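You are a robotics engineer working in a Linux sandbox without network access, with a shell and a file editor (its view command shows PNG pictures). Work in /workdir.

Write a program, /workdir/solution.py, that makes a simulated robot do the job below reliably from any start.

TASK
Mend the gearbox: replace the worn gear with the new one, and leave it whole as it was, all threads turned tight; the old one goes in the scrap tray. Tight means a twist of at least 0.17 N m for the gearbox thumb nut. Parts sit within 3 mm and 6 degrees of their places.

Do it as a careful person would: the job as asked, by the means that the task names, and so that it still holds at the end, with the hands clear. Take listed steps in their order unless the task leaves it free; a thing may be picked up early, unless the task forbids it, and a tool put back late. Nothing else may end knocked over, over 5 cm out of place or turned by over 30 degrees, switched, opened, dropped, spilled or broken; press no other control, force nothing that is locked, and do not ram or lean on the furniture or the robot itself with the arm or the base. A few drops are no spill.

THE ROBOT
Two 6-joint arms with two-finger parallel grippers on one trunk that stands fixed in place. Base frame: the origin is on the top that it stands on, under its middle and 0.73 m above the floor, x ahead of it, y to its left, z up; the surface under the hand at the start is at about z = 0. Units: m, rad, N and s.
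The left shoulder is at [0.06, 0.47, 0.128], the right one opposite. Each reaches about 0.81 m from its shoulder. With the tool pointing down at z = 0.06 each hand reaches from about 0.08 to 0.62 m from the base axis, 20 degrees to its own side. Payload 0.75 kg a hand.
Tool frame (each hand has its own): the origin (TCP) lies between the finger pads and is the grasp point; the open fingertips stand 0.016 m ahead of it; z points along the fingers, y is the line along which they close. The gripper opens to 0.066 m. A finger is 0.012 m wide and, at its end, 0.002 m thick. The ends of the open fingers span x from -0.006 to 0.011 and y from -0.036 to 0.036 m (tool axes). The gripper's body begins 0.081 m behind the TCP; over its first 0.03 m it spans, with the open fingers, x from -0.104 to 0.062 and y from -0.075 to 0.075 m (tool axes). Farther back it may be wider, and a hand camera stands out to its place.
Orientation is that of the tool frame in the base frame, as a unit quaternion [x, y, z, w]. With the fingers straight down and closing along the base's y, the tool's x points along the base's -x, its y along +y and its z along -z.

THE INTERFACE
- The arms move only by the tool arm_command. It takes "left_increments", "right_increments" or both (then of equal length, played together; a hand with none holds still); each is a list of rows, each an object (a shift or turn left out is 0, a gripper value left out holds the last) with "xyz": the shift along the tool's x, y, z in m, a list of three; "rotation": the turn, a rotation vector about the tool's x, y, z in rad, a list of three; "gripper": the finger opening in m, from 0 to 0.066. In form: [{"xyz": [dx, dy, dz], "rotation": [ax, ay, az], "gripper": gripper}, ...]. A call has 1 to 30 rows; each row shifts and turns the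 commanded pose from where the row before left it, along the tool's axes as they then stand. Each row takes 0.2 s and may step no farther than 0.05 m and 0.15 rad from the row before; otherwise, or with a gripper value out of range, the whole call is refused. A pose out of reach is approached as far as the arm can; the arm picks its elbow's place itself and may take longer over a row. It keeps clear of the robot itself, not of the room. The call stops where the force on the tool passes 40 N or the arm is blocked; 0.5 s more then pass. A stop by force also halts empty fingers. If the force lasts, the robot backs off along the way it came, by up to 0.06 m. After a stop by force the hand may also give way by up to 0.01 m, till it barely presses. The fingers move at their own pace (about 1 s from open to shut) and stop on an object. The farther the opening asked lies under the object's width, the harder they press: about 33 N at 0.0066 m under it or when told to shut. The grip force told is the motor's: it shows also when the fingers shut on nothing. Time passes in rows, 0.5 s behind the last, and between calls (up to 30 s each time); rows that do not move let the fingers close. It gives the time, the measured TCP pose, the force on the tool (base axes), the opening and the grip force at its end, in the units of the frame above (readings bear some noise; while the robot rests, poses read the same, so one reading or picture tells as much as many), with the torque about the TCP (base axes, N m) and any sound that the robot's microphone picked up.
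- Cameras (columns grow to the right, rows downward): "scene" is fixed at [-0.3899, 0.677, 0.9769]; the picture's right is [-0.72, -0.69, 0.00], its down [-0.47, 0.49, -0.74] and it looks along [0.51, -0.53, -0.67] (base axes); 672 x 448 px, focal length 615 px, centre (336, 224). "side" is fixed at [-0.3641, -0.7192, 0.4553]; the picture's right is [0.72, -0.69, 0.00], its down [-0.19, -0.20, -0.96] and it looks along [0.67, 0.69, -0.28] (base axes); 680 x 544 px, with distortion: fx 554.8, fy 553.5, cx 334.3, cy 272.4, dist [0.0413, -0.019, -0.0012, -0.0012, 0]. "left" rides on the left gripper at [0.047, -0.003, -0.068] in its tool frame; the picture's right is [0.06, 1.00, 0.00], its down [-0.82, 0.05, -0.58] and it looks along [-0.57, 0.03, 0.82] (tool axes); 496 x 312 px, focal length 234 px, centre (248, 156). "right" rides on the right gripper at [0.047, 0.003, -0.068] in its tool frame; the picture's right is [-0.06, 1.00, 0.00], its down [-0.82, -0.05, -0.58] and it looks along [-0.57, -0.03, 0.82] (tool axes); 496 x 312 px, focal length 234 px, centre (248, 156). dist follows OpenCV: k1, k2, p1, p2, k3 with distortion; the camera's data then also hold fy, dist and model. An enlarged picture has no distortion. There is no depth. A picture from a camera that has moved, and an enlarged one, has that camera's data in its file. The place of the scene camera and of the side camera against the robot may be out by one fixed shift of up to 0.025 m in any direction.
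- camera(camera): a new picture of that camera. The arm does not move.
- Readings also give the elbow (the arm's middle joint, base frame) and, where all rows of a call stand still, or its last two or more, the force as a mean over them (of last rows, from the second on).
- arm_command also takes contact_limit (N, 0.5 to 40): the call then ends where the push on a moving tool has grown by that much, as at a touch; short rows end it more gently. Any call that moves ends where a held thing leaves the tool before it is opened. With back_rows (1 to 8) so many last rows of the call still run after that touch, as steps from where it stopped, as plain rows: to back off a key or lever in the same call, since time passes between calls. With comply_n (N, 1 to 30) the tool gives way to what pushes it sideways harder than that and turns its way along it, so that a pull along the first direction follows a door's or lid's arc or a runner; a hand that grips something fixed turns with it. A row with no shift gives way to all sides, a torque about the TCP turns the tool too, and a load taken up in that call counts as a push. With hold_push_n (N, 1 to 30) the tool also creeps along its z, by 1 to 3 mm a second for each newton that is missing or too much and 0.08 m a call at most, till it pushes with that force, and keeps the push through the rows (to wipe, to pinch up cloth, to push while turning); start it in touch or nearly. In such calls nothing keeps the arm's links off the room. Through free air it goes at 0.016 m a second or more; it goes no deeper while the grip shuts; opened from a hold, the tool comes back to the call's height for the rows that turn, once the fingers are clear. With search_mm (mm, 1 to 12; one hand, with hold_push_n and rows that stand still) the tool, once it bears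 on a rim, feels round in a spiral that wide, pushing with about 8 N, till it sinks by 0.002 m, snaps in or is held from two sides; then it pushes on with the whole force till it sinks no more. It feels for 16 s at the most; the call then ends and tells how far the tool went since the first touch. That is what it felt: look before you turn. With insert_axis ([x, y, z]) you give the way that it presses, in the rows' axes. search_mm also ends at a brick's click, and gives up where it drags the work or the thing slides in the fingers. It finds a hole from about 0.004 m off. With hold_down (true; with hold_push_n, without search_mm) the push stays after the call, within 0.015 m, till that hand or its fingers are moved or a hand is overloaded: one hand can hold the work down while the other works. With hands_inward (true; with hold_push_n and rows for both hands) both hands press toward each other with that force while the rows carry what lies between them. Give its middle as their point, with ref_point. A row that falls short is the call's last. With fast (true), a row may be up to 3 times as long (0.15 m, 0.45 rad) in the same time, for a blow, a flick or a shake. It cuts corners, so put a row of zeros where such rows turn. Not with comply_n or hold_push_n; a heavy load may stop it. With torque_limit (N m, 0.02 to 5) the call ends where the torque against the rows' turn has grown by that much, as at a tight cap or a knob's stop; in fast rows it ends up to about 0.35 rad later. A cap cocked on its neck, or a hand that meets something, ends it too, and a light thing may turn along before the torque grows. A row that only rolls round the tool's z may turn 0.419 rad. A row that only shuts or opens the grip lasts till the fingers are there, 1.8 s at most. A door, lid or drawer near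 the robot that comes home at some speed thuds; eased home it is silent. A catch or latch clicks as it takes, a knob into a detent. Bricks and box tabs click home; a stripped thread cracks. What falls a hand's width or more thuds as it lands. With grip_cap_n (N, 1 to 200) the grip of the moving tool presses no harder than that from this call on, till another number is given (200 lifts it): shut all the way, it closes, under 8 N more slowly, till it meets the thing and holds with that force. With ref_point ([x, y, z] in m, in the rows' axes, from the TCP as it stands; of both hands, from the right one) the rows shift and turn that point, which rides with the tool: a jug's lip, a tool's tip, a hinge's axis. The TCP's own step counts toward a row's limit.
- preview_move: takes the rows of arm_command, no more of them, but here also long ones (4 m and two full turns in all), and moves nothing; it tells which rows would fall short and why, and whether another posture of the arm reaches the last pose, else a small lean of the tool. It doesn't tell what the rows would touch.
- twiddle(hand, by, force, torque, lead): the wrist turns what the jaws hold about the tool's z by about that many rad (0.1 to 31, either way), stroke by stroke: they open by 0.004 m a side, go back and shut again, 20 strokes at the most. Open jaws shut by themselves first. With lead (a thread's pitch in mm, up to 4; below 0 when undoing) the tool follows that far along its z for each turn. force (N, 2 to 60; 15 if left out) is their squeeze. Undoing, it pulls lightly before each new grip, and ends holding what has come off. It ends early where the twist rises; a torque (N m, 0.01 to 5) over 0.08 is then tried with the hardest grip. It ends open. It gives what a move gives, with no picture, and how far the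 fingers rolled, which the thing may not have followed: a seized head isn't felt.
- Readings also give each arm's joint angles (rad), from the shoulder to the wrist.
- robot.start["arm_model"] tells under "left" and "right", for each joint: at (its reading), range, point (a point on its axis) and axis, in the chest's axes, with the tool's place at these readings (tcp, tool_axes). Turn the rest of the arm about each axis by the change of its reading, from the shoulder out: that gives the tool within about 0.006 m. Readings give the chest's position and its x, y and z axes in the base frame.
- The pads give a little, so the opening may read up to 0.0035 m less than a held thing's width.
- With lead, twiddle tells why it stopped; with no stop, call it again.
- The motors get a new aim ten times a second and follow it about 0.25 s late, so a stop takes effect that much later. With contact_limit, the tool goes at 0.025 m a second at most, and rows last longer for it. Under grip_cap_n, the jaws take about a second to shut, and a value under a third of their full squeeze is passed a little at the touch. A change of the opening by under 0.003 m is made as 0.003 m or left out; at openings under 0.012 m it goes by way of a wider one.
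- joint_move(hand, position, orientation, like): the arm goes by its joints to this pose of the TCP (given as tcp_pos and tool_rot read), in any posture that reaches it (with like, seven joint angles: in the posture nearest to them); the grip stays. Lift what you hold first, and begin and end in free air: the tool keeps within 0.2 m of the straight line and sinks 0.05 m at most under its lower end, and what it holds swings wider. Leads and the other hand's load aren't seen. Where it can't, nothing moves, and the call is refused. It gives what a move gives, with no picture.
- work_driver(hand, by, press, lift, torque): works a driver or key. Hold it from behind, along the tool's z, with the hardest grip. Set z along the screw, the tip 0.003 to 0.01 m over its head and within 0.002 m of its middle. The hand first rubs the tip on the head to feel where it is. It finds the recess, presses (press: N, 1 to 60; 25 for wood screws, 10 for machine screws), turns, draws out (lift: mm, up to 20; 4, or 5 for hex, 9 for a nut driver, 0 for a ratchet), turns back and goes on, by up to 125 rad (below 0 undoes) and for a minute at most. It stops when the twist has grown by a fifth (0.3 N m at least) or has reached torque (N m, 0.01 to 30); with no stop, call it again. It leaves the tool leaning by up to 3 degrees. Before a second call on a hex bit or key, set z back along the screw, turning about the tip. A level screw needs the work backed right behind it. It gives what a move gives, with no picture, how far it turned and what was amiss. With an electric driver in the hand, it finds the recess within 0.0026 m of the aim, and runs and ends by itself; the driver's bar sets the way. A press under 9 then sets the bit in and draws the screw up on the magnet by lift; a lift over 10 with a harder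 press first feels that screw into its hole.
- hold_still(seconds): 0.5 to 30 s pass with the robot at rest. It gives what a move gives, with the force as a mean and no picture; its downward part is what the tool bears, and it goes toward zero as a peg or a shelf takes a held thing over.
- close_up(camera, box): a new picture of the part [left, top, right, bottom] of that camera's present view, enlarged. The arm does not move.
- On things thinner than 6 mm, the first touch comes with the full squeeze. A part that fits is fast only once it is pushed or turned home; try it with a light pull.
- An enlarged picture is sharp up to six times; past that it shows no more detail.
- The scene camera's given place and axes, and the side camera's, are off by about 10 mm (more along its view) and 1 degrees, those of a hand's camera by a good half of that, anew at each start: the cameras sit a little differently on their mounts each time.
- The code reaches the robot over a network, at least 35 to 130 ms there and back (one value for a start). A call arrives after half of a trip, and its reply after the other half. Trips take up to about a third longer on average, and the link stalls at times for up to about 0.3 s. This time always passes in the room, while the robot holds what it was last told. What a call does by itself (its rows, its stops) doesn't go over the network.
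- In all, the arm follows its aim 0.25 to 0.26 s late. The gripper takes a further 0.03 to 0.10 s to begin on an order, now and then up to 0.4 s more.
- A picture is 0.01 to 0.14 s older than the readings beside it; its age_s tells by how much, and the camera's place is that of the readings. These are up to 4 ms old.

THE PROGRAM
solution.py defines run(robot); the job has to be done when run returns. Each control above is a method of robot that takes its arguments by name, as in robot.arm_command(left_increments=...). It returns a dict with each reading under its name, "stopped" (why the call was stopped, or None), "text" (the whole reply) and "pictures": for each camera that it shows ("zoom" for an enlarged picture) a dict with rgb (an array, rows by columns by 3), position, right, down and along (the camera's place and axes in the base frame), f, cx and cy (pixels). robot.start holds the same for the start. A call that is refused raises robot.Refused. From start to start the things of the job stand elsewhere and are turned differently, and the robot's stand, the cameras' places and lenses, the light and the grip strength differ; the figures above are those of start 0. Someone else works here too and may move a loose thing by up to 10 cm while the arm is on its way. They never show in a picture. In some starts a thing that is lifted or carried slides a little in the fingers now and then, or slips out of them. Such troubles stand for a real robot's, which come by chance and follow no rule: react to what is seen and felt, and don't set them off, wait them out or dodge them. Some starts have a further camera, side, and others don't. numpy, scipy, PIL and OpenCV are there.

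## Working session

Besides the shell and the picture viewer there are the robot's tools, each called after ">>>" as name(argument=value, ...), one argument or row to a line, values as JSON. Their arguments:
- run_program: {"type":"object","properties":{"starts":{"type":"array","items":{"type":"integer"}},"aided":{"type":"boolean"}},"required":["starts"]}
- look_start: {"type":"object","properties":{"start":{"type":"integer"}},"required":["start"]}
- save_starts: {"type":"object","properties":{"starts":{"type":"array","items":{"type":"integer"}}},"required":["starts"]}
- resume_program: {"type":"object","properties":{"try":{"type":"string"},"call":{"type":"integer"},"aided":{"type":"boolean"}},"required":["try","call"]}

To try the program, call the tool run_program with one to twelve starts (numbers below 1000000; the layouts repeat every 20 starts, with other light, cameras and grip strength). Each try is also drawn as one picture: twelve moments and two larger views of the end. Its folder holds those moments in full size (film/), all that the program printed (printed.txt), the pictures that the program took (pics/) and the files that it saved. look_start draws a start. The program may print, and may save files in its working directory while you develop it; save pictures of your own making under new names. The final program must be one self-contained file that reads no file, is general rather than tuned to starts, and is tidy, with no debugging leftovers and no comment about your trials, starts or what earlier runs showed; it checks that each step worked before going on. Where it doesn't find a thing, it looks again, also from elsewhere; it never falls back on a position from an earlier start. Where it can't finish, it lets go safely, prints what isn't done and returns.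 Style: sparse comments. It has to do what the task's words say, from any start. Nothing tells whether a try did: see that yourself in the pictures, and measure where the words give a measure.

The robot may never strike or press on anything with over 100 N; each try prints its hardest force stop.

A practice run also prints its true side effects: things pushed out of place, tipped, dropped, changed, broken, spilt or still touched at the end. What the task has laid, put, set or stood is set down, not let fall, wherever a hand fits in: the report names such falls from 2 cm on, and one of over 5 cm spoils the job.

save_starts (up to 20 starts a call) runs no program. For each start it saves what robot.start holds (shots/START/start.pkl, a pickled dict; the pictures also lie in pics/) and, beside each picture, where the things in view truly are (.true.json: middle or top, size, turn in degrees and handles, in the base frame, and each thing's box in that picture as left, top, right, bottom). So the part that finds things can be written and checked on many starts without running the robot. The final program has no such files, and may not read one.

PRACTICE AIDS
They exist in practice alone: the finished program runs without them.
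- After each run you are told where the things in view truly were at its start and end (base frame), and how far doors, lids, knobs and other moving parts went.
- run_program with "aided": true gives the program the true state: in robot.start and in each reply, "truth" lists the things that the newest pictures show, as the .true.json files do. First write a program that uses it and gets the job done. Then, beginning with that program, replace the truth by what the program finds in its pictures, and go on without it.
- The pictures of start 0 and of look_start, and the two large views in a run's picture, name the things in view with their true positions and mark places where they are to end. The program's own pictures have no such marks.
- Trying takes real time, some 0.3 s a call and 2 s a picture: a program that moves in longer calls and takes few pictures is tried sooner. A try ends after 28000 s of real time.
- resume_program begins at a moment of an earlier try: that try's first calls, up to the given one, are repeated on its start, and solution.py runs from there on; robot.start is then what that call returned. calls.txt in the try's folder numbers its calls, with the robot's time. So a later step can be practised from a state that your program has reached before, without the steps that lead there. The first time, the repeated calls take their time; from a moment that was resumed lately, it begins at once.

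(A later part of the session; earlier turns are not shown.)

```bash
cd /workdir; cat dev/job.py | sed -n 1,330p
```

```text
from kit import *
from arm import *
from devlog import note, show, checkpoint
#<
REACH = 0.548
CLEAR = 0.112
GAP = 0.015
WRIST = 2.9
TWIST = 0.17
TURNS = np.array([0, 30, -30, 60, -60, 90, -90, 120, -120]) * DEG
NUDGES = np.array([(0, 0), (0, 0), (0, 1), (0, -1), (1, 0), (-1, 0)]) * 1.1 * MM


def room(things, points):
    """How far each set of points stays from the things."""
    return np.min([t.distance(points).min(-1) for t in things], 0)


def levelled(T, height):
    """A thing that seems to lean only a little lies flat."""
    if tilt(T) > 3.5 * DEG:
        return T
    return raised(pose(apply(T, UP * height), align(T[:3, 2], UP) @ T[:3, :3]), -height)


class Job:
    def __init__(self, robot):
        self.robot = robot
        self.arms = [Arm(robot, "left"), Arm(robot, "right")]
        self.survey, self.case_lost = Survey(self.arms), True
        self.nuts, self.bridge, self.middle, self.tray = [nut(STUD), nut(-STUD)], bridge(), middle_gear(), scrap_tray()
        self.worn, self.new = first_gear("worn gear", "brown"), first_gear("new gear", "white")
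        self.new.mounted, self.new.lost, self.tray.lost = False, True, True
        self.parts = self.nuts + [self.bridge, self.middle, self.worn, self.new, self.tray]
        self.arm, self.held, self.hold = self.arms[0], None, None
        self.kept_free = {}

    # Where things are

    def where(self, part):
        if part is self.held:
            return self.arm.here() @ self.hold
        return self.seat(part, part.height) if part.mounted else part.pose

    def seat(self, part, height=0.0):
        return raised(self.survey.case @ part.seat, height)

    def gearbox(self):
        back = np.eye(4) if self.survey.case is None else inv(self.survey.case)
        shape = CASE + [OUTPUT_GEAR]
        for part in self.parts:
            if part.mounted:
                shape.append(Placed(raised(part.seat, part.height), part.solids, part is self.bridge))
            elif not part.lost:
                shape.append(Placed(back @ self.where(part), part.solids, False))
        return shape

    def obstacles(self, *but):
        loose = [Placed(self.where(p), p.solids) for p in self.parts if p not in but and not p.lost]
        return POLE + [Placed(self.survey.case, BULK)] + loose

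    def distance(self, arm, T):
        return apart(T[..., :3, 3], arm.shoulder)

    def arm_for(self, *places):
        """The arm that reaches all these places, else the one nearest to the first."""
        best = min(self.arms, key=lambda arm: max(self.distance(arm, T) for T in places))
        if all(self.distance(best, T) < REACH for T in places):
            return best
        return min(self.arms, key=lambda arm: self.distance(arm, places[0]))

    def heading(self, arm):
        """Along the gearbox, away from the arm's shoulder."""
        along = self.survey.case[:3, 1] * np.sign(self.survey.case[:3, 1] @ (self.survey.case[:3, 3] - arm.shoulder))
        return np.arctan2(along[1], along[0])

    def hand_on(self, arm, part, T, turn_by=0.0):
        R = downward(self.heading(arm) + turn_by)
        if part.round:
            return pose(apply(T, UP * part.grip), align(UP, T[:3, 2]) @ R)
        along = max((T[:3, :3] @ downward(a) for a in (-np.pi / 2, np.pi / 2)), key=lambda A: A[:, 0] @ R[:, 0])
        return pose(apply(T, UP * part.grip), along) @ pose((0.018, 0, 0))

    def ease(self, part, hand):
        """The room that the hand has at a part, or its slack in reach if that is less; enough counts as no more."""
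        in_tray = not self.tray.lost and apart(hand[:3, 3], self.tray.pose[:3, 3]) < 0.035
        things = self.obstacles(part, self.tray) if in_tray else self.obstacles(part)
        slack = self.arm.slack(hand @ pose((0, 0, -0.045)))
        return min(room(things, apply(hand, hand_points(part.width + GAP))), slack, 6 * MM)

    def grasp(self, part):
        """Straight from above, unless the hand has to turn for room or to lean for reach."""
        T = self.where(part)
        if part.mounted:
            return self.hand_on(self.arm, part, T)
        hands = [self.hand_on(self.arm, part, T, a) @ pose((0, 0, 0.0145)) @ pose(R=turn([0, lean * DEG, 0]))
                 @ pose((0, 0, -0.0145 - abs(lean) * 0.1 * MM)) for lean in (0, -12, 12, -24, 24) for a in TURNS]
        return max(hands, key=lambda hand: self.ease(part, hand))

    def carrying(self, T, heading=None):
        """The hand's pose that brings the held part to T."""
        if self.held.round:
            R = downward(self.heading(self.arm) if heading is None else heading) @ self.hold[:3, :3]
            T = pose(T[:3, 3], align(R[:, 2], T[:3, 2]) @ R)
        return T @ inv(self.hold)

    def free_spot(self, part, arms):
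        """A place on the board, or else on the table beside it, with room for the part and these arms' fingers."""
        rim = strokes(level(part.rim, 0.008), level(np.roll(part.rim, -1, 0), 0.008), 0.01)[:, :3]
        grid = scatter(UP * BOARD, 0.33, 0.01)[:, :3, 3]
        foot = (grid[:, None] + rim)[..., :2]
        on_board = ((foot > BOARD_SPAN[0] + 0.005) & (foot < BOARD_SPAN[1] - 0.005)).all((1, 2))
        beside = (foot < BOARD_SPAN[0] - 0.02).all(1).any(1) & (foot < BOARD_SPAN[1]).all((1, 2))
        grid[beside, 2] = 0
        grid = grid[on_board | beside]
        T = pose(R=self.survey.case[:3, :3])
        places = apply(self.survey.case, grid)
        things = self.obstacles(part) + [Placed(K, p.solids) for p, K in self.kept_free.items() if p is not part]
        spare = np.minimum(room(things, apply(T, rim) + places[:, None]) - 0.018, places[:, 0] - 0.11)
        for arm in arms:
            hand = self.hand_on(arm, part, T)
            away = apart(hand[:3, 3] + places, arm.shoulder)
            spare = np.minimum(spare, room(things, apply(hand, hand_points(part.width + GAP)) + places[:, None]) - 0.008)
            spare = np.minimum(spare, 3 * np.minimum(REACH - 0.008 - away, away - 0.25))
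        if spare.max() < -0.004:
            raise Trouble("there is no room for the %s" % part.name)
        merit = np.clip(spare, 0, 0.012) + 10 * np.minimum(spare, 0) + 0.7 * grid[:, 2]
        return pose(places[np.argmax(merit - 0.03 * apart(places, self.where(part)[:3, 3]))], T[:3, :3])

    # Looking

    def look(self):
        """Sees the gearbox, which corrects its place and the hand's."""
        arm = self.arm
        view = arm.picture()
        prior, cov = self.survey.expect(arm)
        fit = locate(view, self.gearbox(), prior, 2 * cov + spread(.5, .5, .5, .2, .2, .2), arm.cover())
        show(self, "look", view, fit, prior)
        if fit.share > 0.35 and fit.hits > 15:
            self.survey.learn(arm, fit.X, 4 * fit.cov)
        elif fit.count > 45:
            self.case_lost = True
            raise Trouble("the gearbox is not where it was")
        return view

    def cover(self, part):
        """Tells which points of the camera's frame the fingers, the gearbox or the other parts hide."""
        back, fingers = inv(self.arm.eye()), self.arm.cover()
        if part is self.held or part.mounted:
            return fingers
        things = [Placed(back @ self.survey.case, CASE, False)]
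        things += [Placed(back @ self.where(p), p.solids, False) for p in self.parts if p not in (part, self.tray) and not p.lost]
        return lambda P: np.any([fingers(P)] + [t.hides(P, np.zeros(3), 0) for t in things], 0)

    def see(self, part, guess, cov, view=None):
        """The part's pose near a guess, or None if it isn't there."""
        arm = self.arm
        X = inv(arm.eye()) @ guess
        middle = apply(X, UP * part.top / 2)
        zoom = (1500 + 50 * part.teeth) * middle[2] / arm.lens.f if part.teeth else 1
        if zoom > 1.4:
            view = arm.close_up(middle, zoom)
        elif view is None:
            view = arm.picture()
        twists = (0,)
        if part.teeth:
            twists = np.arange(-1, 2) / 3 * 2 * np.pi / part.teeth
            cov = cov + spread(0, 0, 0, 0, 0, 150 / part.teeth)
        fit = locate(view, part.exact, X, cov, self.cover(part), part.rough, twists)
        colour = colouring(view, fit.X[None], part.colours[:1])[0] / part.colours[0][2]
        show(self, "see", view, fit, X, part, colour)
        return arm.eye() @ fit.X if fit.share > (0.22 if part is self.held else 0.3) and fit.hits > 10 and colour > 0.2 else None

    def measure(self, view=None):
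        """Sees how the held part sits in the fingers."""
        pads = pose((0, 0, 0.008))
        for cov in (spread(1.5, .4, 1.5, .7, 3, .7), spread(4, .5, 4, 1.5, 10, 3)):
            T = self.see(self.held, self.where(self.held), moved(cov, inv(pads) @ self.hold), view)
            if T is not None:
                self.hold = inv(self.arm.here()) @ T
                return
        note("UNMEASURED", self.held.name)

    def lookouts(self, hints):
        """Leads a hand from one point of view to the next: over the hints first, then over the whole work top."""
        top = [np.array([x, y, 0]) for x in (0.2, 0.38) for y in (-0.36, -0.18, 0, 0.18, 0.36)]
        top.sort(key=lambda p: apart(p, hints[0] if hints else (0.3, 0)))
        for turn_by in (0, 1.1, -1.1):
            for target in hints + top:
                arm = self.arm if self.held else min(self.arms, key=lambda a: apart(target, a.shoulder))
                outward = (target - arm.shoulder)[:2]
                heading = np.arctan2(outward[1], outward[0]) + turn_by
                place = outward - 0.11 * np.array([np.cos(heading), np.sin(heading)])
                place *= np.clip(np.linalg.norm(place), 0.22, 0.52) / np.linalg.norm(place)
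                place = np.clip(place + arm.shoulder[:2], (0.17, -0.45), (0.45, 0.45))
                self.use(arm)
                self.travel(arm.within_reach(pose(np.r_[place, 0.18], downward(heading))), None if self.held else 0.066)
                view = arm.picture() if self.case_lost else self.look()
                if arm.finger_fit.share < 0.6 and not self.held:
                    arm.finger_fit = max(arm.finger_fit, arm.see_fingers(view), key=lambda f: f.share)
                    arm.mount = arm.finger_fit.X
                yield view

    def overview(self):
        return View(self.robot.camera(camera="scene")["pictures"]["scene"])

    def find_gearbox(self):
        scene = self.overview()
        T, share = spot_gearbox(scene, scene.told, self.gearbox())
        note("scene gearbox", None if T is None else T[:2, 3], share)
        for view in self.lookouts([T[:3, 3]] if share > 0.3 else []):
            T, share = spot_gearbox(view, self.arm.eye(), self.gearbox(), self.arm.cover())
            note("hand gearbox", None if T is None else T[:2, 3], share)
            if share > 0.4:
                self.survey.restart(T)
                self.case_lost = False
                self.look()
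                return
        raise LookupError("the gearbox is nowhere to be seen")

    def candidates(self, part, view, eye, cover=None):
        pitch, yaws = (2.5 * MM, (0,)) if part.round else (7 * MM, np.arange(0, 180, 9) * DEG)
        places = scatter(np.array([0.03, 0, BOARD]), 0.4, pitch, yaws)
        places = self.survey.case @ places[(places[:, 0, 3] < 0.19) & (CASE[0].distance(places[:, :3, 3]) > 0.008)]
        for other in self.parts:
            if other is not part and other.name == part.name and not other.lost:
                places = places[apart(places[:, :3, 3], self.where(other)[:3, 3]) > 0.02]
        found = sweep(view, eye, places, part.colours, part.solids, 0.7 if part.round else 2, cover, 3)
        note("candidates", part.name, [(np.round(T[:2, 3], 3).tolist(), round(float(s), 2)) for T, s in found])
        return [T for T, score in found if score > max(0.75, 0.8 * found[0][1])]

    def hunt(self, part):
        """Finds a part that isn't where it was, or hasn't been seen yet."""
        scene = self.overview()
        hints = self.candidates(part, scene, scene.told)
        if part.pose is not None:
            hints = [T for T in hints if apart(T[:3, 3], part.pose[:3, 3]) < 0.15][:1] + [part.pose] + hints
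        for view in self.lookouts([T[:3, 3] for T in hints]):
            eye = self.arm.eye()
            for T in self.candidates(part, view, eye, self.arm.cover()):
                ray = np.r_[apply(inv(T), eye[:3, 3]), 0, 0, 0] * 0.03
                lean = 10 if part.round else 2
                cov = spread(2, 2, 2, lean, lean, 0.1) if part.round else spread(6, 6, 2, 2, 2, 6)
                T = self.see(part, T, cov + np.outer(ray, ray), view)
                if T is not None:
                    part.pose, part.lost = levelled(T, part.top), False
                    return
        raise LookupError("the %s is nowhere to be seen" % part.name)

    def observe(self, part, doubt):
        """Sees a part again where it should be."""
        if part.mounted:
            self.look()
            return
        T = self.see(part, part.pose, spread(doubt, doubt, doubt, 1.5, 1.5, 0.1 if part.round else 2))
        if T is None:
            part.lost = True
            raise Trouble("the %s is not where it was" % part.name)
        part.pose = levelled(T, part.top)

    # Moving

    def travel(self, goal, width=None):
        """Goes to a pose, over the top of everything."""
        arm, here = self.arm, self.arm.here()
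        height = CLEAR + (0.015 if self.held is None else max(0.015, self.hold[2, 3]))
        way = [goal]
        if apart(here[:3, 3], goal[:3, 3]) > 0.012:
            way = [arm.within_reach(raised(T, height - T[2, 3])) for T in (here, goal) if T[2, 3] < height - 0.003] + way
        roll = arm.joints_for(goal, np.r_[arm.q[:5], 0])[5]
        if abs(roll - arm.aim[5]) > 1.5:
            if here[2, 3] < height - 0.003 and len(way) > 1:
                arm.move(way.pop(0))
            arm.roll_to(roll)
        arm.move(*way, width=width)

    def park(self, arm):
        self.arm, side = arm, np.sign(arm.shoulder[1])
        self.travel(pose(arm.shoulder * [1, 1, 0] + [0.29, -0.07 * side, 0.22], downward(-0.8 * side)))
        arm.parked = True

    def use(self, arm):
        for other in self.arms:
            if other is not arm and not other.parked:
                self.park(other)
        self.arm = arm

    def fetch(self, part):
        arm = self.arm
        self.travel(self.grasp(part) @ pose((0, 0, -0.045)), part.width + GAP)
        self.observe(part, 4)
        hand = inv(self.where(part)) @ self.grasp(part)
        above = self.where(part) @ hand @ pose((0, 0, -0.024))
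        if np.linalg.norm(miss(arm.here(), above)[:2]) > 0.005:
            arm.move(above, pace=0.015)
        arm.move(self.where(part) @ hand @ pose((0, 0, -0.006)), pace=0.012)
        before = self.where(part)
        self.observe(part, 1.5)
        goal = shifted(before @ hand, miss(before, self.where(part))[:3]) if part.round else self.where(part) @ hand
        arm.settle(goal, (0, 0, 0.008), side=0.7 * MM, height=1.1 * MM, lean=1.2 * DEG)
        arm.grip(0)
        note("GRIP", part.name, arm.clock, arm.width, np.round(gap(goal, arm.here()) * 1e3, 1))
        if abs(arm.width - part.width + 0.001) > 0.004:
            part.lost = not part.mounted
            raise Trouble("the fingers missed the %s" % part.name)
        self.take_up(part)

    def take_up(self, part):
        arm, rise = self.arm, part.rise + 0.006 - part.height if part.mounted else 0.012
        self.hold, self.held = inv(arm.here()) @ self.where(part), part
        self.hold[1, 3] = 0
        part.mounted, part.height = False, 0.0
        arm.move(raised(arm.here(), rise), pace=0.008, free=False)
        self.survey.stir(0.5 * MM, 0.3 * DEG)

    def let_go(self):
        part, self.held.pose = self.held, self.where(self.held)
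        self.arm.grip(part.width + GAP)
        self.held = None

    def lay(self, T):
        """Sets the held part down at T and sees that it lies there."""
        arm, part = self.arm, self.held
        heading = max(self.heading(arm) + TURNS, key=lambda a: self.ease(part, self.carrying(T, a)))
        self.travel(self.carrying(raised(T, 0.02), heading))
        self.measure()
        arm.move(self.carrying(raised(T, -0.003), heading), pace=0.008, free=False)
        short = self.where(part)[2, 3] - T[2, 3]
        note("LAY", part.name, arm.clock, np.round(T[:3, 3], 3), "short", round(short * 1e3, 1), arm.force)
        if short > 0.007:
```

```bash
cd /workdir; cat dev/job.py | sed -n 330,640p
```

```text
        if short > 0.007:
            self.kept_free[first_gear("something", "white")] = T
            raise Trouble("something is in the way of the %s" % part.name)
        self.let_go()
        self.kept_free.pop(part, None)
        arm.move(raised(arm.here(), 0.035), pace=0.02)
        self.observe(part, 2)

    def pick_up_for(self, part, goal):
        """Gets the part into a hand that reaches the goal, by way of the board if need be."""
        for _ in range(4):
            if self.held is None:
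                if part.lost:
                    self.hunt(part)
                self.use(self.arm_for(self.where(part), goal))
                self.fetch(part)
            if self.distance(self.arm, goal) < REACH or self.arm is self.arm_for(goal):
                return
            self.lay(self.free_spot(part, self.arms))
        raise Trouble("no hand reaches the place of the %s" % part.name)

    # Fitting

    def line_up(self, nudge=(0, 0), wrist=None):
        """Holds the part right over its shaft or stud; returns the hand's pose as a function of the part's height."""
        arm, part, heading = self.arm, self.held, None

        def at(height):
            return self.carrying(self.seat(part, height) @ pose((*nudge, 0)), heading)

        self.travel(at(part.rise + 0.02))
        self.measure(self.look())
        slid = miss(inv(self.hand_on(arm, part, self.seat(part))) @ self.seat(part), self.hold)
        lean = np.arccos(np.clip(-self.hold[2, 2], -1, 1))
        note("HOLD", part.name, np.round(slid[:3] * 1e3, 1), round(lean / DEG, 1))
        if np.linalg.norm(slid[:2]) > (4 if wrist is None else 1.6) * MM or abs(slid[2]) > 4 * MM or lean > 8 * DEG:
            self.lay(self.free_spot(part, [arm]))
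            raise Trouble("the %s slid in the fingers" % part.name)
        if wrist is not None:
            arm.roll_to(wrist)
            heading = arm.heading()
        arm.move(at(part.rise + 0.005), pace=0.008)
        for _ in range(2):
            self.measure(self.look())
            off = miss(self.where(part), at(part.rise + 0.005) @ self.hold)
            arm.settle(at(part.rise + 0.005), self.hold[:3, 3], height=1.5 * MM, lean=(0.8 if part.round else 0.3) * DEG)
            if np.linalg.norm(off[:2]) < 2.5 * MM:
                break
        return at

    def height_of(self, part):
        return self.where(part)[2, 3] - self.seat(part)[2, 3]

    def fit(self, part):
        """Slides a gear or the bridge down to its seat."""
        for nudge in NUDGES:
            self.pick_up_for(part, self.seat(part))
            arm, at = self.arm, self.line_up(nudge)
            arm.move(at(part.rise - 0.007), pace=0.004, free=False)
            note("ENTER", part.name, round(self.height_of(part) * 1e3, 1), arm.force)
            if self.height_of(part) < part.rise - 0.003:
                arm.move(at(-0.0025), pace=0.006, free=False)
                self.survey.stir(0.7 * MM, 0.4 * DEG)
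                self.measure(self.look())
                off = gap(self.seat(part), self.where(part))
                note("SEAT", part.name, np.round(off[:3] * 1e3, 1), round(tilt(self.where(part)) / DEG, 1), arm.force)
                if np.linalg.norm(off[:2]) < 2.5 * MM and off[2] < 2 * MM and tilt(self.where(part)) < 2.5 * DEG:
                    self.let_go()
                    part.mounted = True
                    arm.move(raised(arm.here(), 0.03), pace=0.015)
                    return
            arm.move(raised(arm.here(), part.rise + 0.012 - self.height_of(part)), pace=0.008, free=False)
            self.survey.stir(1 * MM, 0.5 * DEG)
        raise Trouble("the %s does not go on" % part.name)

    # The thumb nuts

    def nut_height(self, nut, guess, doubt=1.5):
        T = self.see(nut, self.seat(nut, guess), spread(.4, .4, doubt, .3, .3, .1), self.look())
        return None if T is None else T[2, 3] - self.seat(nut)[2, 3]

    def embrace(self, nut, wrist, check):
        """Brings the open fingers round a nut on its stud, with the wrist wound up."""
        arm, opening = self.arm, nut.width + 0.01

        def over(by):
            return pose(apply(self.where(nut), UP * (nut.grip + by)), downward(arm.heading()))

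        if np.linalg.norm(miss(arm.here(), over(0))[:3]) < 0.008:
            arm.roll_to(wrist, opening)
        else:
            self.travel(raised(self.grasp(nut), 0.026), opening)
            self.look()
            for angle in (wrist,) if arm.rolled else (-0.4 * wrist, wrist):
                arm.roll_to(angle)
                self.look()
            arm.rolled = check = True
            arm.settle(over(0.024), side=1.2 * MM, height=3 * MM, lean=1 * DEG)
            arm.move(over(0), pace=0.008)
        if check:
            seen = self.nut_height(nut, nut.height)
            note("NUT", round(nut.height * 1e3, 2), "seen", seen and round(seen * 1e3, 2))
            if seen is None:
                raise Trouble("the thumb nut can't be seen")
            if abs(seen - nut.height) > 1.5 * MM:
                nut.height = float(np.clip(seen, 0, THREAD))
        arm.settle(over(0), (0, 0, 0.008), side=0.6 * MM, height=1.8 * MM, lean=0.7 * DEG)

    def stroke(self, nut, wrist, **options):
        arm, before = self.arm, self.arm.q[5]
        whole = arm.roll_to(wrist, 0, **options)
        self.survey.stir(0.7 * MM, 0.3 * DEG)
        note("STROKE", arm.clock, whole, arm.width, round(arm.q[5], 3), arm.reply[arm.side + "_moment"])
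        if abs(arm.width - nut.width + 0.001) > 0.004:
            raise Trouble("the fingers lost the thumb nut")
        nut.height = float(np.clip(nut.height + (arm.q[5] - before) / (2 * np.pi) * PITCH, 0, THREAD + 0.5 * MM))
        return whole

    def comes_off(self, nut):
        """Pulls lightly, and sees whether the nut comes along."""
        arm, before = self.arm, self.arm.here()
        arm.move(raised(before, 0.004), free=False)
        lifted = arm.here()[2, 3] - before[2, 3]
        seen = self.nut_height(nut, min(nut.height, THREAD) + lifted / 2, 2.5)
        note("PULL", round(lifted * 1e3, 1), "height", round(nut.height * 1e3, 2), "seen", seen and round(seen * 1e3, 2), arm.force)
        if seen is not None and seen > THREAD + 1.5 * MM:
            nut.height = seen
            return True
        arm.move(before, free=False)
        return False

    def unscrew(self, nut):
        self.use(self.arm_for(self.where(nut)))
        for count in range(12):
            self.embrace(nut, -WRIST, count % 2 == 0)
            self.stroke(nut, WRIST)
            if nut.height > THREAD - 0.3 * MM and self.comes_off(nut):
                self.take_up(nut)
                return
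        raise Trouble("the thumb nut does not come off")

    def start_thread(self, nut):
        for nudge in NUDGES:
            self.pick_up_for(nut, self.seat(nut))
            arm, at = self.arm, self.line_up(nudge, WRIST)
            arm.move(at(THREAD - 0.003), pace=0.004, free=False)
            note("ENTER", nut.name, round(self.height_of(nut) * 1e3, 1), arm.force)
            nut.height = THREAD
            self.stroke(nut, -WRIST)
            if not self.comes_off(nut):
                nut.mounted, self.held = True, None
                return
            arm.move(raised(arm.here(), 0.015), pace=0.008, free=False)
        raise Trouble("the thumb nut does not take")

    def inch(self):
        """Turns the wrist clockwise by a small step and tells the twist that it takes."""
        arm = self.arm
        arm.play(arm.roll_rows(-0.05) + [{}])
        note("TIGHT", round(arm.q[5], 3), arm.reply[arm.side + "_moment"][2], arm.width)
        return arm.reply[arm.side + "_moment"][2]

    def tighten(self, nut):
        """Turns on until the twist, less the wrist's own friction, is well over what is asked."""
        self.embrace(nut, 1.2, False)
        friction = np.mean([self.inch() for _ in range(5)][1:])
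        self.arm.grip(0)
        width, twists = self.arm.width, []
        for _ in range(32):
            twists.append(self.inch() - friction)
            twist = np.mean(twists[-3:])
            slipping = self.arm.width < width - 0.8 * MM or (len(twists) > 7 and twist < np.mean(twists[-8:-5]) + 0.02)
            if len(twists) > 2 and twist > TWIST * (1.2 if slipping else 1.5):
                note("TIGHTENED", "friction %.2f twist %.2f" % (friction, twist), len(twists), slipping, self.arm.reply[self.arm.side + "_finger_force"])
                return True
            if self.arm.width < width - 1.2 * MM:
                break
        return False

    def screw_on(self, nut):
        if not nut.mounted:
            self.start_thread(nut)
        self.use(self.arm_for(self.where(nut)))
        for count in range(12):
            self.embrace(nut, WRIST, count % 2 == 0)
            near = nut.height < 1.5 * MM
            whole = self.stroke(nut, -WRIST, pace=0.2 if near else 0.41, torque_limit=0.06 if near else 0.12)
            if not whole and nut.height < 1.5 * MM and self.tighten(nut):
                self.survey.stir(1 * MM, 2 * DEG)
                self.arm.grip(nut.width + 0.01)
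                nut.height = 0.0
                seen = self.nut_height(nut, 0)
                note("NUT home", seen)
                if seen is not None and seen < 1.5 * MM:
                    self.arm.move(raised(self.arm.here(), 0.03), pace=0.015)
                    return
        raise Trouble("the thumb nut does not get tight")

    # The job

    def survey_bench(self):
        for part in (self.tray, self.new):
            if part.lost:
                self.hunt(part)
        for part, goal in ((self.new, self.seat(self.new)), (self.worn, self.tray.pose)):
            if self.distance(self.arm_for(self.where(part), goal), goal) > REACH - 0.005:
                self.kept_free[part] = self.free_spot(part, self.arms)
                break
        for part in (self.bridge, self.middle):
            self.kept_free[part] = self.free_spot(part, [self.arm_for(self.seat(part))])

    def set_aside(self, part):
        if part.lost:
            self.hunt(part)
        if part.mounted and part in self.nuts:
            self.unscrew(part)
        elif part.mounted or (self.held is None and self.where(part)[2, 3] > 0.025):
            self.pick_up_for(part, self.where(part))
        if self.held is part:
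            self.lay(self.free_spot(part, [self.arm]))

    def tray_floor(self):
        return pose(self.tray.pose[:3, 3] * [1, 1, 0] + UP * (BOARD + 0.004))

    def scrap(self, part):
        for _ in range(3):
            if self.tray.lost:
                self.hunt(self.tray)
            self.pick_up_for(part, self.tray.pose)
            self.travel(self.carrying(raised(self.tray_floor(), 0.11)))
            self.measure(self.look())
            self.observe(self.tray, 5)
            self.lay(self.tray_floor())
            self.arm.move(raised(self.arm.here(), 0.06), width=0.066)
            self.observe(self.tray, 5)
            off = gap(self.tray.pose, part.pose)
            note("SCRAP", np.round(off[:3] * 1e3, 1))
            if abs(off[0]) < 0.031 and abs(off[1]) < 0.019 and tilt(part.pose) < 10 * DEG:
                return
        raise Trouble("the %s is not in the tray" % part.name)

    def recover(self):
        """Gets the hand back to where a step can begin again."""
        arm, part = self.arm, self.held
        if part is not None and arm.width < part.width / 2:
            part.pose, part.lost, self.held = self.where(part), True, None
        if self.held is None:
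            arm.grip(min(max(arm.width, 0.02) + GAP, 0.066))
        rise = CLEAR + 0.03 - arm.here()[2, 3]
        if rise > 0:
            arm.move(arm.within_reach(raised(arm.here(), rise)), pace=0.012, free=False)

    def steps(self):
        yield "find the tray and the new gear", self.survey_bench, ()
        for part in self.nuts + [self.bridge, self.middle]:
            yield "take off the " + part.name, self.set_aside, (part,)
        yield "lay the worn gear in the scrap tray", self.scrap, (self.worn,)
        for part in (self.new, self.middle, self.bridge):
            yield "fit the " + part.name, self.fit, (part,)
        for part in self.nuts:
            yield "screw the thumb nut on tight", self.screw_on, (part,)

    def attempt(self, action, arguments):
        for count in range(7):
            try:
                if count:
                    self.recover()
                if self.case_lost:
                    self.find_gearbox()
                return action(*arguments)
            except Trouble as trouble:
                print("Trying again:", trouble)
                note("TROUBLE", self.arm.clock, trouble)
        raise LookupError("it went wrong too often")

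    def withdraw(self):
        """Sets down what is held and takes both hands away."""
        for _ in range(3):
            try:
                if self.held is not None:
                    self.recover()
                if self.held is not None:
                    self.lay(self.free_spot(self.held, [self.arm]))
                if self.arm.width < 0.03:
                    self.arm.grip(0.04)
                for arm in sorted(self.arms, key=lambda a: a is not self.arm):
                    if not arm.parked:
                        self.park(arm)
                return
            except Trouble:
                pass

    def work(self, first=0):
        steps = list(self.steps())
        for done, (name, action, arguments) in list(enumerate(steps))[first:]:
            checkpoint(self, done, name)
            try:
                self.attempt(action, arguments)
            except LookupError as reason:
                print("Giving up: %s. Not done: %s." % (reason, "; ".join(step[0] for step in steps[done:])))
                break
        else:
            print("The gearbox is mended.")
        self.withdraw()
```

```bash
cd /workdir; cat dev/arm.py
```

```text
from vis import *
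from devlog import note
from scipy.linalg import block_diag
#<
JOINTS = [0, 1, 3, 4, 5, 6]
PLAY = np.array([3, 16, 7, 5, 7, 5]) * 1e-3
STRETCH = 0.6
UP = np.array([0, 0, 1.0])


class Trouble(Exception):
    """A step went wrong and may be tried again."""


def downward(yaw):
    """Fingers down; the hand camera looks toward the heading yaw."""
    return turn([0, 0, yaw]) @ np.diag([-1.0, 1, -1])


def miss(A, B):
    """Shift and turn from pose A to pose B, in the outer axes."""
    return np.r_[B[:3, 3] - A[:3, 3], Rotation.from_matrix(B[:3, :3] @ A[:3, :3].T).as_rotvec()]


def shifted(T, x):
    return pose(T[:3, 3] + x[:3], turn(x[3:]) @ T[:3, :3] if len(x) > 3 else T[:3, :3])


def raised(T, by):
    return shifted(T, UP * by)


def hand_points(opening):
    """Points on the outside of the fingers, the camera and the gripper's body, in the tool frame."""
    fingers = [(x, side * (opening / 2 + 0.002 + 0.385 * h), 0.0145 - h) for h in np.arange(0, 0.09, 0.012)
               for x in (-0.003 - 0.31 * h, 0.002, 0.008 + 0.22 * h) for side in (-1, 1)]
    camera = [(x, y, -0.05) for x in (0.03, 0.055, 0.08) for y in (-0.025, 0, 0.025)]
    body = [(x, y, -0.081) for x in (-0.104, -0.02, 0.062) for y in (-0.075, 0, 0.075)]
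    return np.array(fingers + camera + body)


class Chain:
    def __init__(self, model, chest):
        self.tool = chest @ pose(model["tcp"], Rotation.from_matrix(np.array(model["tool_axes"]).T).as_matrix())
        axes = np.array(model["axis"])[JOINTS] @ chest[:3, :3].T
        self.sense = np.r_[np.ones(5), -np.sign(axes[5] @ self.tool[:3, 2])]
        self.axes = axes * (self.sense / np.linalg.norm(axes, axis=1))[:, None]
        self.zero = np.array(model["at"])[JOINTS] * self.sense
        self.range = np.array(model["range"])[JOINTS]
        self.points = apply(chest, np.array(model["point"])[JOINTS])

    def forward(self, q):
        T, points, axes = np.eye(4), [], []
        for point, axis, R in zip(self.points, self.axes, turn(self.axes * (q - self.zero)[:, None])):
            points.append(apply(T, point))
            axes.append(T[:3, :3] @ axis)
            T = T @ pose(point - R @ point, R)
        T = T @ self.tool
        return T, np.vstack([np.cross(axes, T[:3, 3] - np.array(points)).T, np.array(axes).T])

    def solve(self, goal, q):
        for _ in range(40):
            T, J = self.forward(q)
            e = miss(T, goal)
            if np.abs(e).max() < 1e-6:
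                break
            dq = np.linalg.solve(J.T @ J + 1e-5 * np.eye(6), J.T @ e)
            q = np.clip(q + dq / max(1, np.abs(dq).max() / 0.3), self.range[:, 0] + 0.03, self.range[:, 1] - 0.03)
        return q


class Friction:
    """Learns where each joint's aim rests, and how far it has to lead before the joint slides."""

    def __init__(self):
        self.rest, self.play = np.zeros(6), PLAY.copy()
        self.cov = np.array([np.diag([4e-3, 0.3 * p]) ** 2 for p in PLAY])

    def doubt(self, amount):
        self.cov[:, 0, 0] += np.square(amount)

    def learn(self, way, lag, travel):
        self.doubt(4e-4 + 0.01 * np.minimum(travel, 0.5))
        self.cov[:, 1, 1] += (PLAY * (0.02 + 0.3 * np.minimum(travel, 0.5))) ** 2
        for j in np.flatnonzero(way):
            h = np.array([1, way[j]])
            gain = self.cov[j] @ h / (h @ self.cov[j] @ h + (8e-4 + 0.03 * min(travel[j], 0.05)) ** 2)
            change = gain * (lag[j] - self.rest[j] - way[j] * self.play[j])
            self.rest[j] += change[0]
            self.play[j] = np.clip(self.play[j] + change[1], 0.2 * PLAY[j], 3 * PLAY[j])
            self.cov[j] -= np.outer(gain, h @ self.cov[j])


class Arm:
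    """One arm. Poses given to it and told by it are true ones, in the base frame."""

    def __init__(self, robot, side):
        self.robot, self.side = robot, side
        start = robot.start
        self.chain = Chain(start["arm_model"][side], pose(start["chest position"], np.array(start["chest axes"]).T))
        self.shoulder = self.chain.points[1]
        self.friction, self.bias = Friction(), np.zeros(12)
        self.take(start)
        self.aim = self.q.copy()
        self.lens = View(start["pictures"][side])
        self.told_mount = inv(self.lens.told) @ self.reading
        self.finger_fit = self.see_fingers(self.lens)
        self.mount = self.finger_fit.X
        self.last_look, self.rolled, self.parked = self.q, False, False

    def see_fingers(self, view):
        """Where the fingers truly are before the hand's camera."""
        return locate(view, [Fingers(self.width)], self.told_mount, moved(spread(5, 5, 9, .5, .5, .5), self.told_mount))

    def cover(self):
        return finger_cover(self.finger_fit.X, self.width)

    def take(self, reply):
        s = self.side
        self.reply, self.clock = reply, reply["clock"]
        self.width, self.force = reply[s + "_width"], np.array(reply[s + "_contact_force"])
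        self.reading = pose(reply[s + "_tcp_pos"], Rotation.from_quat(reply[s + "_tool_rot"]).as_matrix())
        self.q = self.chain.solve(self.reading, np.array(reply[s + "_joint angles"])[JOINTS] * self.chain.sense)

    def error(self, q):
        """How far the hand truly is from its reading."""
        return self.chain.forward(q)[1] @ self.bias[:6] + self.bias[6:]

    def here(self):
        return shifted(self.reading, self.error(self.q))

    def eye(self):
        return self.here() @ inv(self.mount)

    def heading(self):
        R = self.here()
        return np.arctan2(-R[1, 0], -R[0, 0])

    def slack(self, T):
        """How much farther the arm could stretch with the hand at T."""
        wrist = apply(shifted(T, -self.error(self.q)), apply(inv(self.chain.tool), self.chain.points[4]))
        return STRETCH - np.linalg.norm(wrist - self.shoulder)

    def within_reach(self, T):
        inward = (self.shoulder - T[:3, 3]) * [1, 1, 0]
        return shifted(T, inward / np.linalg.norm(inward) * 1.3 * max(0.003 - self.slack(T), 0))

    def joints_for(self, goal, q=None):
        q = self.q if q is None else q
        for _ in range(2):
            q = self.chain.solve(shifted(goal, -self.error(q)), q)
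        return q

    def rows(self, aims):
        """Turns joint aims into rows of tool steps."""
        rows, last = [], self.chain.forward(self.aim)[0]
        for q in aims:
            T = self.chain.forward(q)[0]
            x = gap(last, T)
            n = int(max(np.linalg.norm(x[:3]) / 0.049, np.linalg.norm(x[3:]) / 0.149)) + 1
            for k in range(n):
                xyz = turn(-x[3:] * k / n) @ x[:3] / n
                rows.append({"xyz": np.round(xyz, 6).tolist(), "rotation": np.round(x[3:] / n, 6).tolist()})
            last = T
        self.aim = np.array(aims[-1])
        return rows

    def roll_rows(self, by, most=0.41):
        """Rows that turn the wrist by so much, anticlockwise seen from behind the hand."""
        n = int(abs(by) / most) + 1
        self.aim[5] += by
        return [{"rotation": [0, 0, -by / n]} for _ in range(n)]

    def roll_to(self, angle, width=None, pace=0.41, **options):
        """Sets the fingers, then turns the wrist. Tells whether it got there without a stop on torque."""
        grip = [] if width is None else [{"gripper": float(width)}]
        return self.play(grip + self.roll_rows(angle - self.aim[5], pace), **options)

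    def play(self, rows, **options):
        self.parked = False
        for i in range(0, len(rows), 30):
            self.take(self.robot.arm_command(**{self.side + "_increments": rows[i:i + 30]}, **options))
            why = self.reply["stopped"]
            if why:
                note("    STOP", self.clock, why)
                self.aim = self.q.copy()
                self.friction.rest[:] = 0
                self.friction.doubt(2 * PLAY)
                if options and "torque" in why:
                    return False
                raise Trouble(why.split(";")[0])
        return True

    def follow(self, path, width=None, free=True):
        """Leads the joints along a path, taking up each one's friction play, and then eases off."""
        friction = self.friction
        aims, last, way, run = [], self.q, np.zeros(6), np.zeros(6)
        for q in path:
            going = np.abs(q - last) > 5e-4
            run = np.where(going & (np.sign(q - last) != way), 0, run) + going * np.abs(q - last)
            way = np.where(going, np.sign(q - last), way)
            last = np.where(going, q, last)
            aims.append(last + friction.rest + way * friction.play)
        rows = self.rows(aims + [aims[-1], last + friction.rest])
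        if width is not None:
            rows[0]["gripper"] = float(width)
        self.play(rows)
        note("    went", self.clock, len(rows), np.round((last - path[0]) * 1e3, 1), "short", np.round((last - self.q) * 1e3, 1), "rest", np.round(friction.rest * 1e3, 1), "play", np.round(friction.play * 1e3, 1))
        if free:
            friction.learn(way, aims[-1] - self.q, run)

    def line(self, goal, pace=0.03, start=None, q=None):
        """Joint path of a straight move that starts and ends softly."""
        A = self.here() if start is None else start
        q = self.q if q is None else q
        x = miss(A, goal)
        a, b = miss(self.chain.forward(q)[0], A), self.error(self.joints_for(goal, q))
        n = int(np.ceil(1.25 * max(np.linalg.norm(x[:3]) / pace, np.linalg.norm(x[3:]) / 0.14, 1e-6)))
        path = []
        for t in np.arange(1, n + 1) / n:
            t = 0.3 * t + 0.7 * t * t * (3 - 2 * t)
            q = self.chain.solve(shifted(shifted(A, t * x), -(a + t * (b - a))), q)
            path.append(q)
        return path

    def move(self, *goals, pace=0.03, **options):
        path, start = [], None
        for goal in goals:
            if self.slack(goal) < -0.005:
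                raise Trouble("a place is out of reach")
            path += self.line(goal, pace, start, path[-1] if path else None)
            start = goal
        self.follow(path, **options)

    def settle(self, goal, point=(0, 0, 0), side=0.4 * MM, height=1.2 * MM, lean=0.5 * DEG, tries=5):
        """Creeps until a point of the tool is at its place, moving as few joints as possible."""
        goal, lever = goal @ pose(point), goal[:3, :3] @ point
        scale = 1 / np.array([side, side, height, lean, lean, lean])
        for attempt in range(tries + 1):
            e = miss(self.here() @ pose(point), goal) * scale
            note("    settle", self.side, np.round(e / scale / ([MM] * 3 + [DEG] * 3), 1))
            if max(np.hypot(e[0], e[1]), abs(e[2]), np.hypot(e[3], e[4]), abs(e[5])) < 1:
                return
            if attempt == tries:
                break
            J = self.chain.forward(self.q)[1]
            J = np.vstack([J[:3] + np.cross(J[3:].T, lever).T, J[3:]]) * scale[:, None]
            options = []
            for code in range(1, 64):
                used = (code >> np.arange(6)) & 1 > 0
                dq = np.zeros(6)
                dq[used] = np.linalg.lstsq(J[:, used], e, rcond=None)[0]
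                options.append((((J @ dq - e) ** 2).sum() + ((J * 8e-4)[:, used] ** 2).sum(), code, dq))
            dq = min(options)[2]
            self.follow([self.q + dq / max(1, np.abs(dq).max() / 0.1)])
        if np.abs(e / scale / ([MM] * 3 + [DEG] * 3)).max() > 4:
            raise Trouble("the hand does not get to its place")

    def grip(self, width):
        self.play([{"gripper": float(width)}])

    def picture(self):
        return View(self.robot.camera(camera=self.side)["pictures"][self.side])

    def close_up(self, point, zoom):
        """An enlarged picture round a point of the camera's frame."""
        half = self.lens.size / 2 / min(zoom, 6)
        middle = np.clip(self.lens.project(point), half, self.lens.size - half)
        box = [int(round(b)) for b in np.r_[middle - half, middle + half]]
        return View(self.robot.close_up(camera=self.side, box=box)["pictures"]["zoom"])


class Survey:
    """A Kalman filter for the gearbox's place, each arm's reading error and its camera's mount."""

    def __init__(self, arms):
        self.case, self.arms = None, arms
        one = [np.eye(6) * 0.012 ** 2, spread(6, 6, 5, 2.5, 2.5, 2.5), spread(2.5, 1.2, 0.05, 0.4, 0.4, 0.02)]
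        self.cov = block_diag(np.zeros((3, 3)), *one, *one)

    def restart(self, case):
        self.case = case
        self.cov[:3], self.cov[:, :3] = 0, 0
        self.stir(12 * MM, 2.5 * DEG)

    def stir(self, shift, twist):
        self.cov[:3, :3] += np.diag([shift, shift, twist]) ** 2

    def slot(self, arm):
        return 3 + 18 * self.arms.index(arm)

    def doubt(self, arm, cov):
        i = self.slot(arm) + 6
        self.cov[i:i + 6, i:i + 6] += cov

    def effect(self, arm):
        """How the state's errors show in the hand's pose as seen against the gearbox."""
        T, J = arm.here(), arm.chain.forward(arm.q)[1]
        d, i = T[:3, 3] - self.case[:3, 3], self.slot(arm)
        H = np.zeros((6, len(self.cov)))
        H[[0, 1, 5, 0, 1], [0, 1, 2, 2, 2]] = -1, -1, -1, d[1], -d[0]
        H[:, i:i + 18] = np.c_[J, np.eye(6), -np.kron(np.eye(2), T[:3, :3])]
        return H

    def expect(self, arm):
        """The gearbox's pose in the camera's frame, and its covariance."""
        travel = np.abs(arm.q - arm.last_look) @ [0.3, 0.3, 0.2, 0.1, 0.1, 0.01]
        arm.last_look = arm.q
        self.doubt(arm, spread(1, 1, 1, .35, .35, .35) * (0.02 + travel / 0.1))
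        T, H = arm.here(), self.effect(arm)
        H = np.kron(np.eye(2), T[:3, :3].T) @ H
        return arm.mount @ inv(T) @ self.case, moved(H @ self.cov @ H.T, inv(T) @ self.case)

    def learn(self, arm, X, cov):
        T, H = self.case @ inv(X) @ arm.mount, self.effect(arm)
        A = np.kron(np.eye(2), T[:3, :3])
        noise = A @ moved(cov, inv(self.case) @ T) @ A.T + spread(.1, .1, .1, .05, .05, .05)
        gain = self.cov @ H.T @ np.linalg.inv(H @ self.cov @ H.T + noise)
        x = gain @ miss(arm.here(), T)
        self.cov -= gain @ H @ self.cov
        self.cov = (self.cov + self.cov.T) / 2
        self.case = shifted(self.case, np.array([x[0], x[1], 0, 0, 0, x[2]]))
        for each in self.arms:
            i = self.slot(each)
            each.bias = each.bias + x[i:i + 12]
            each.mount = each.mount @ step(x[i + 12:i + 18])
```

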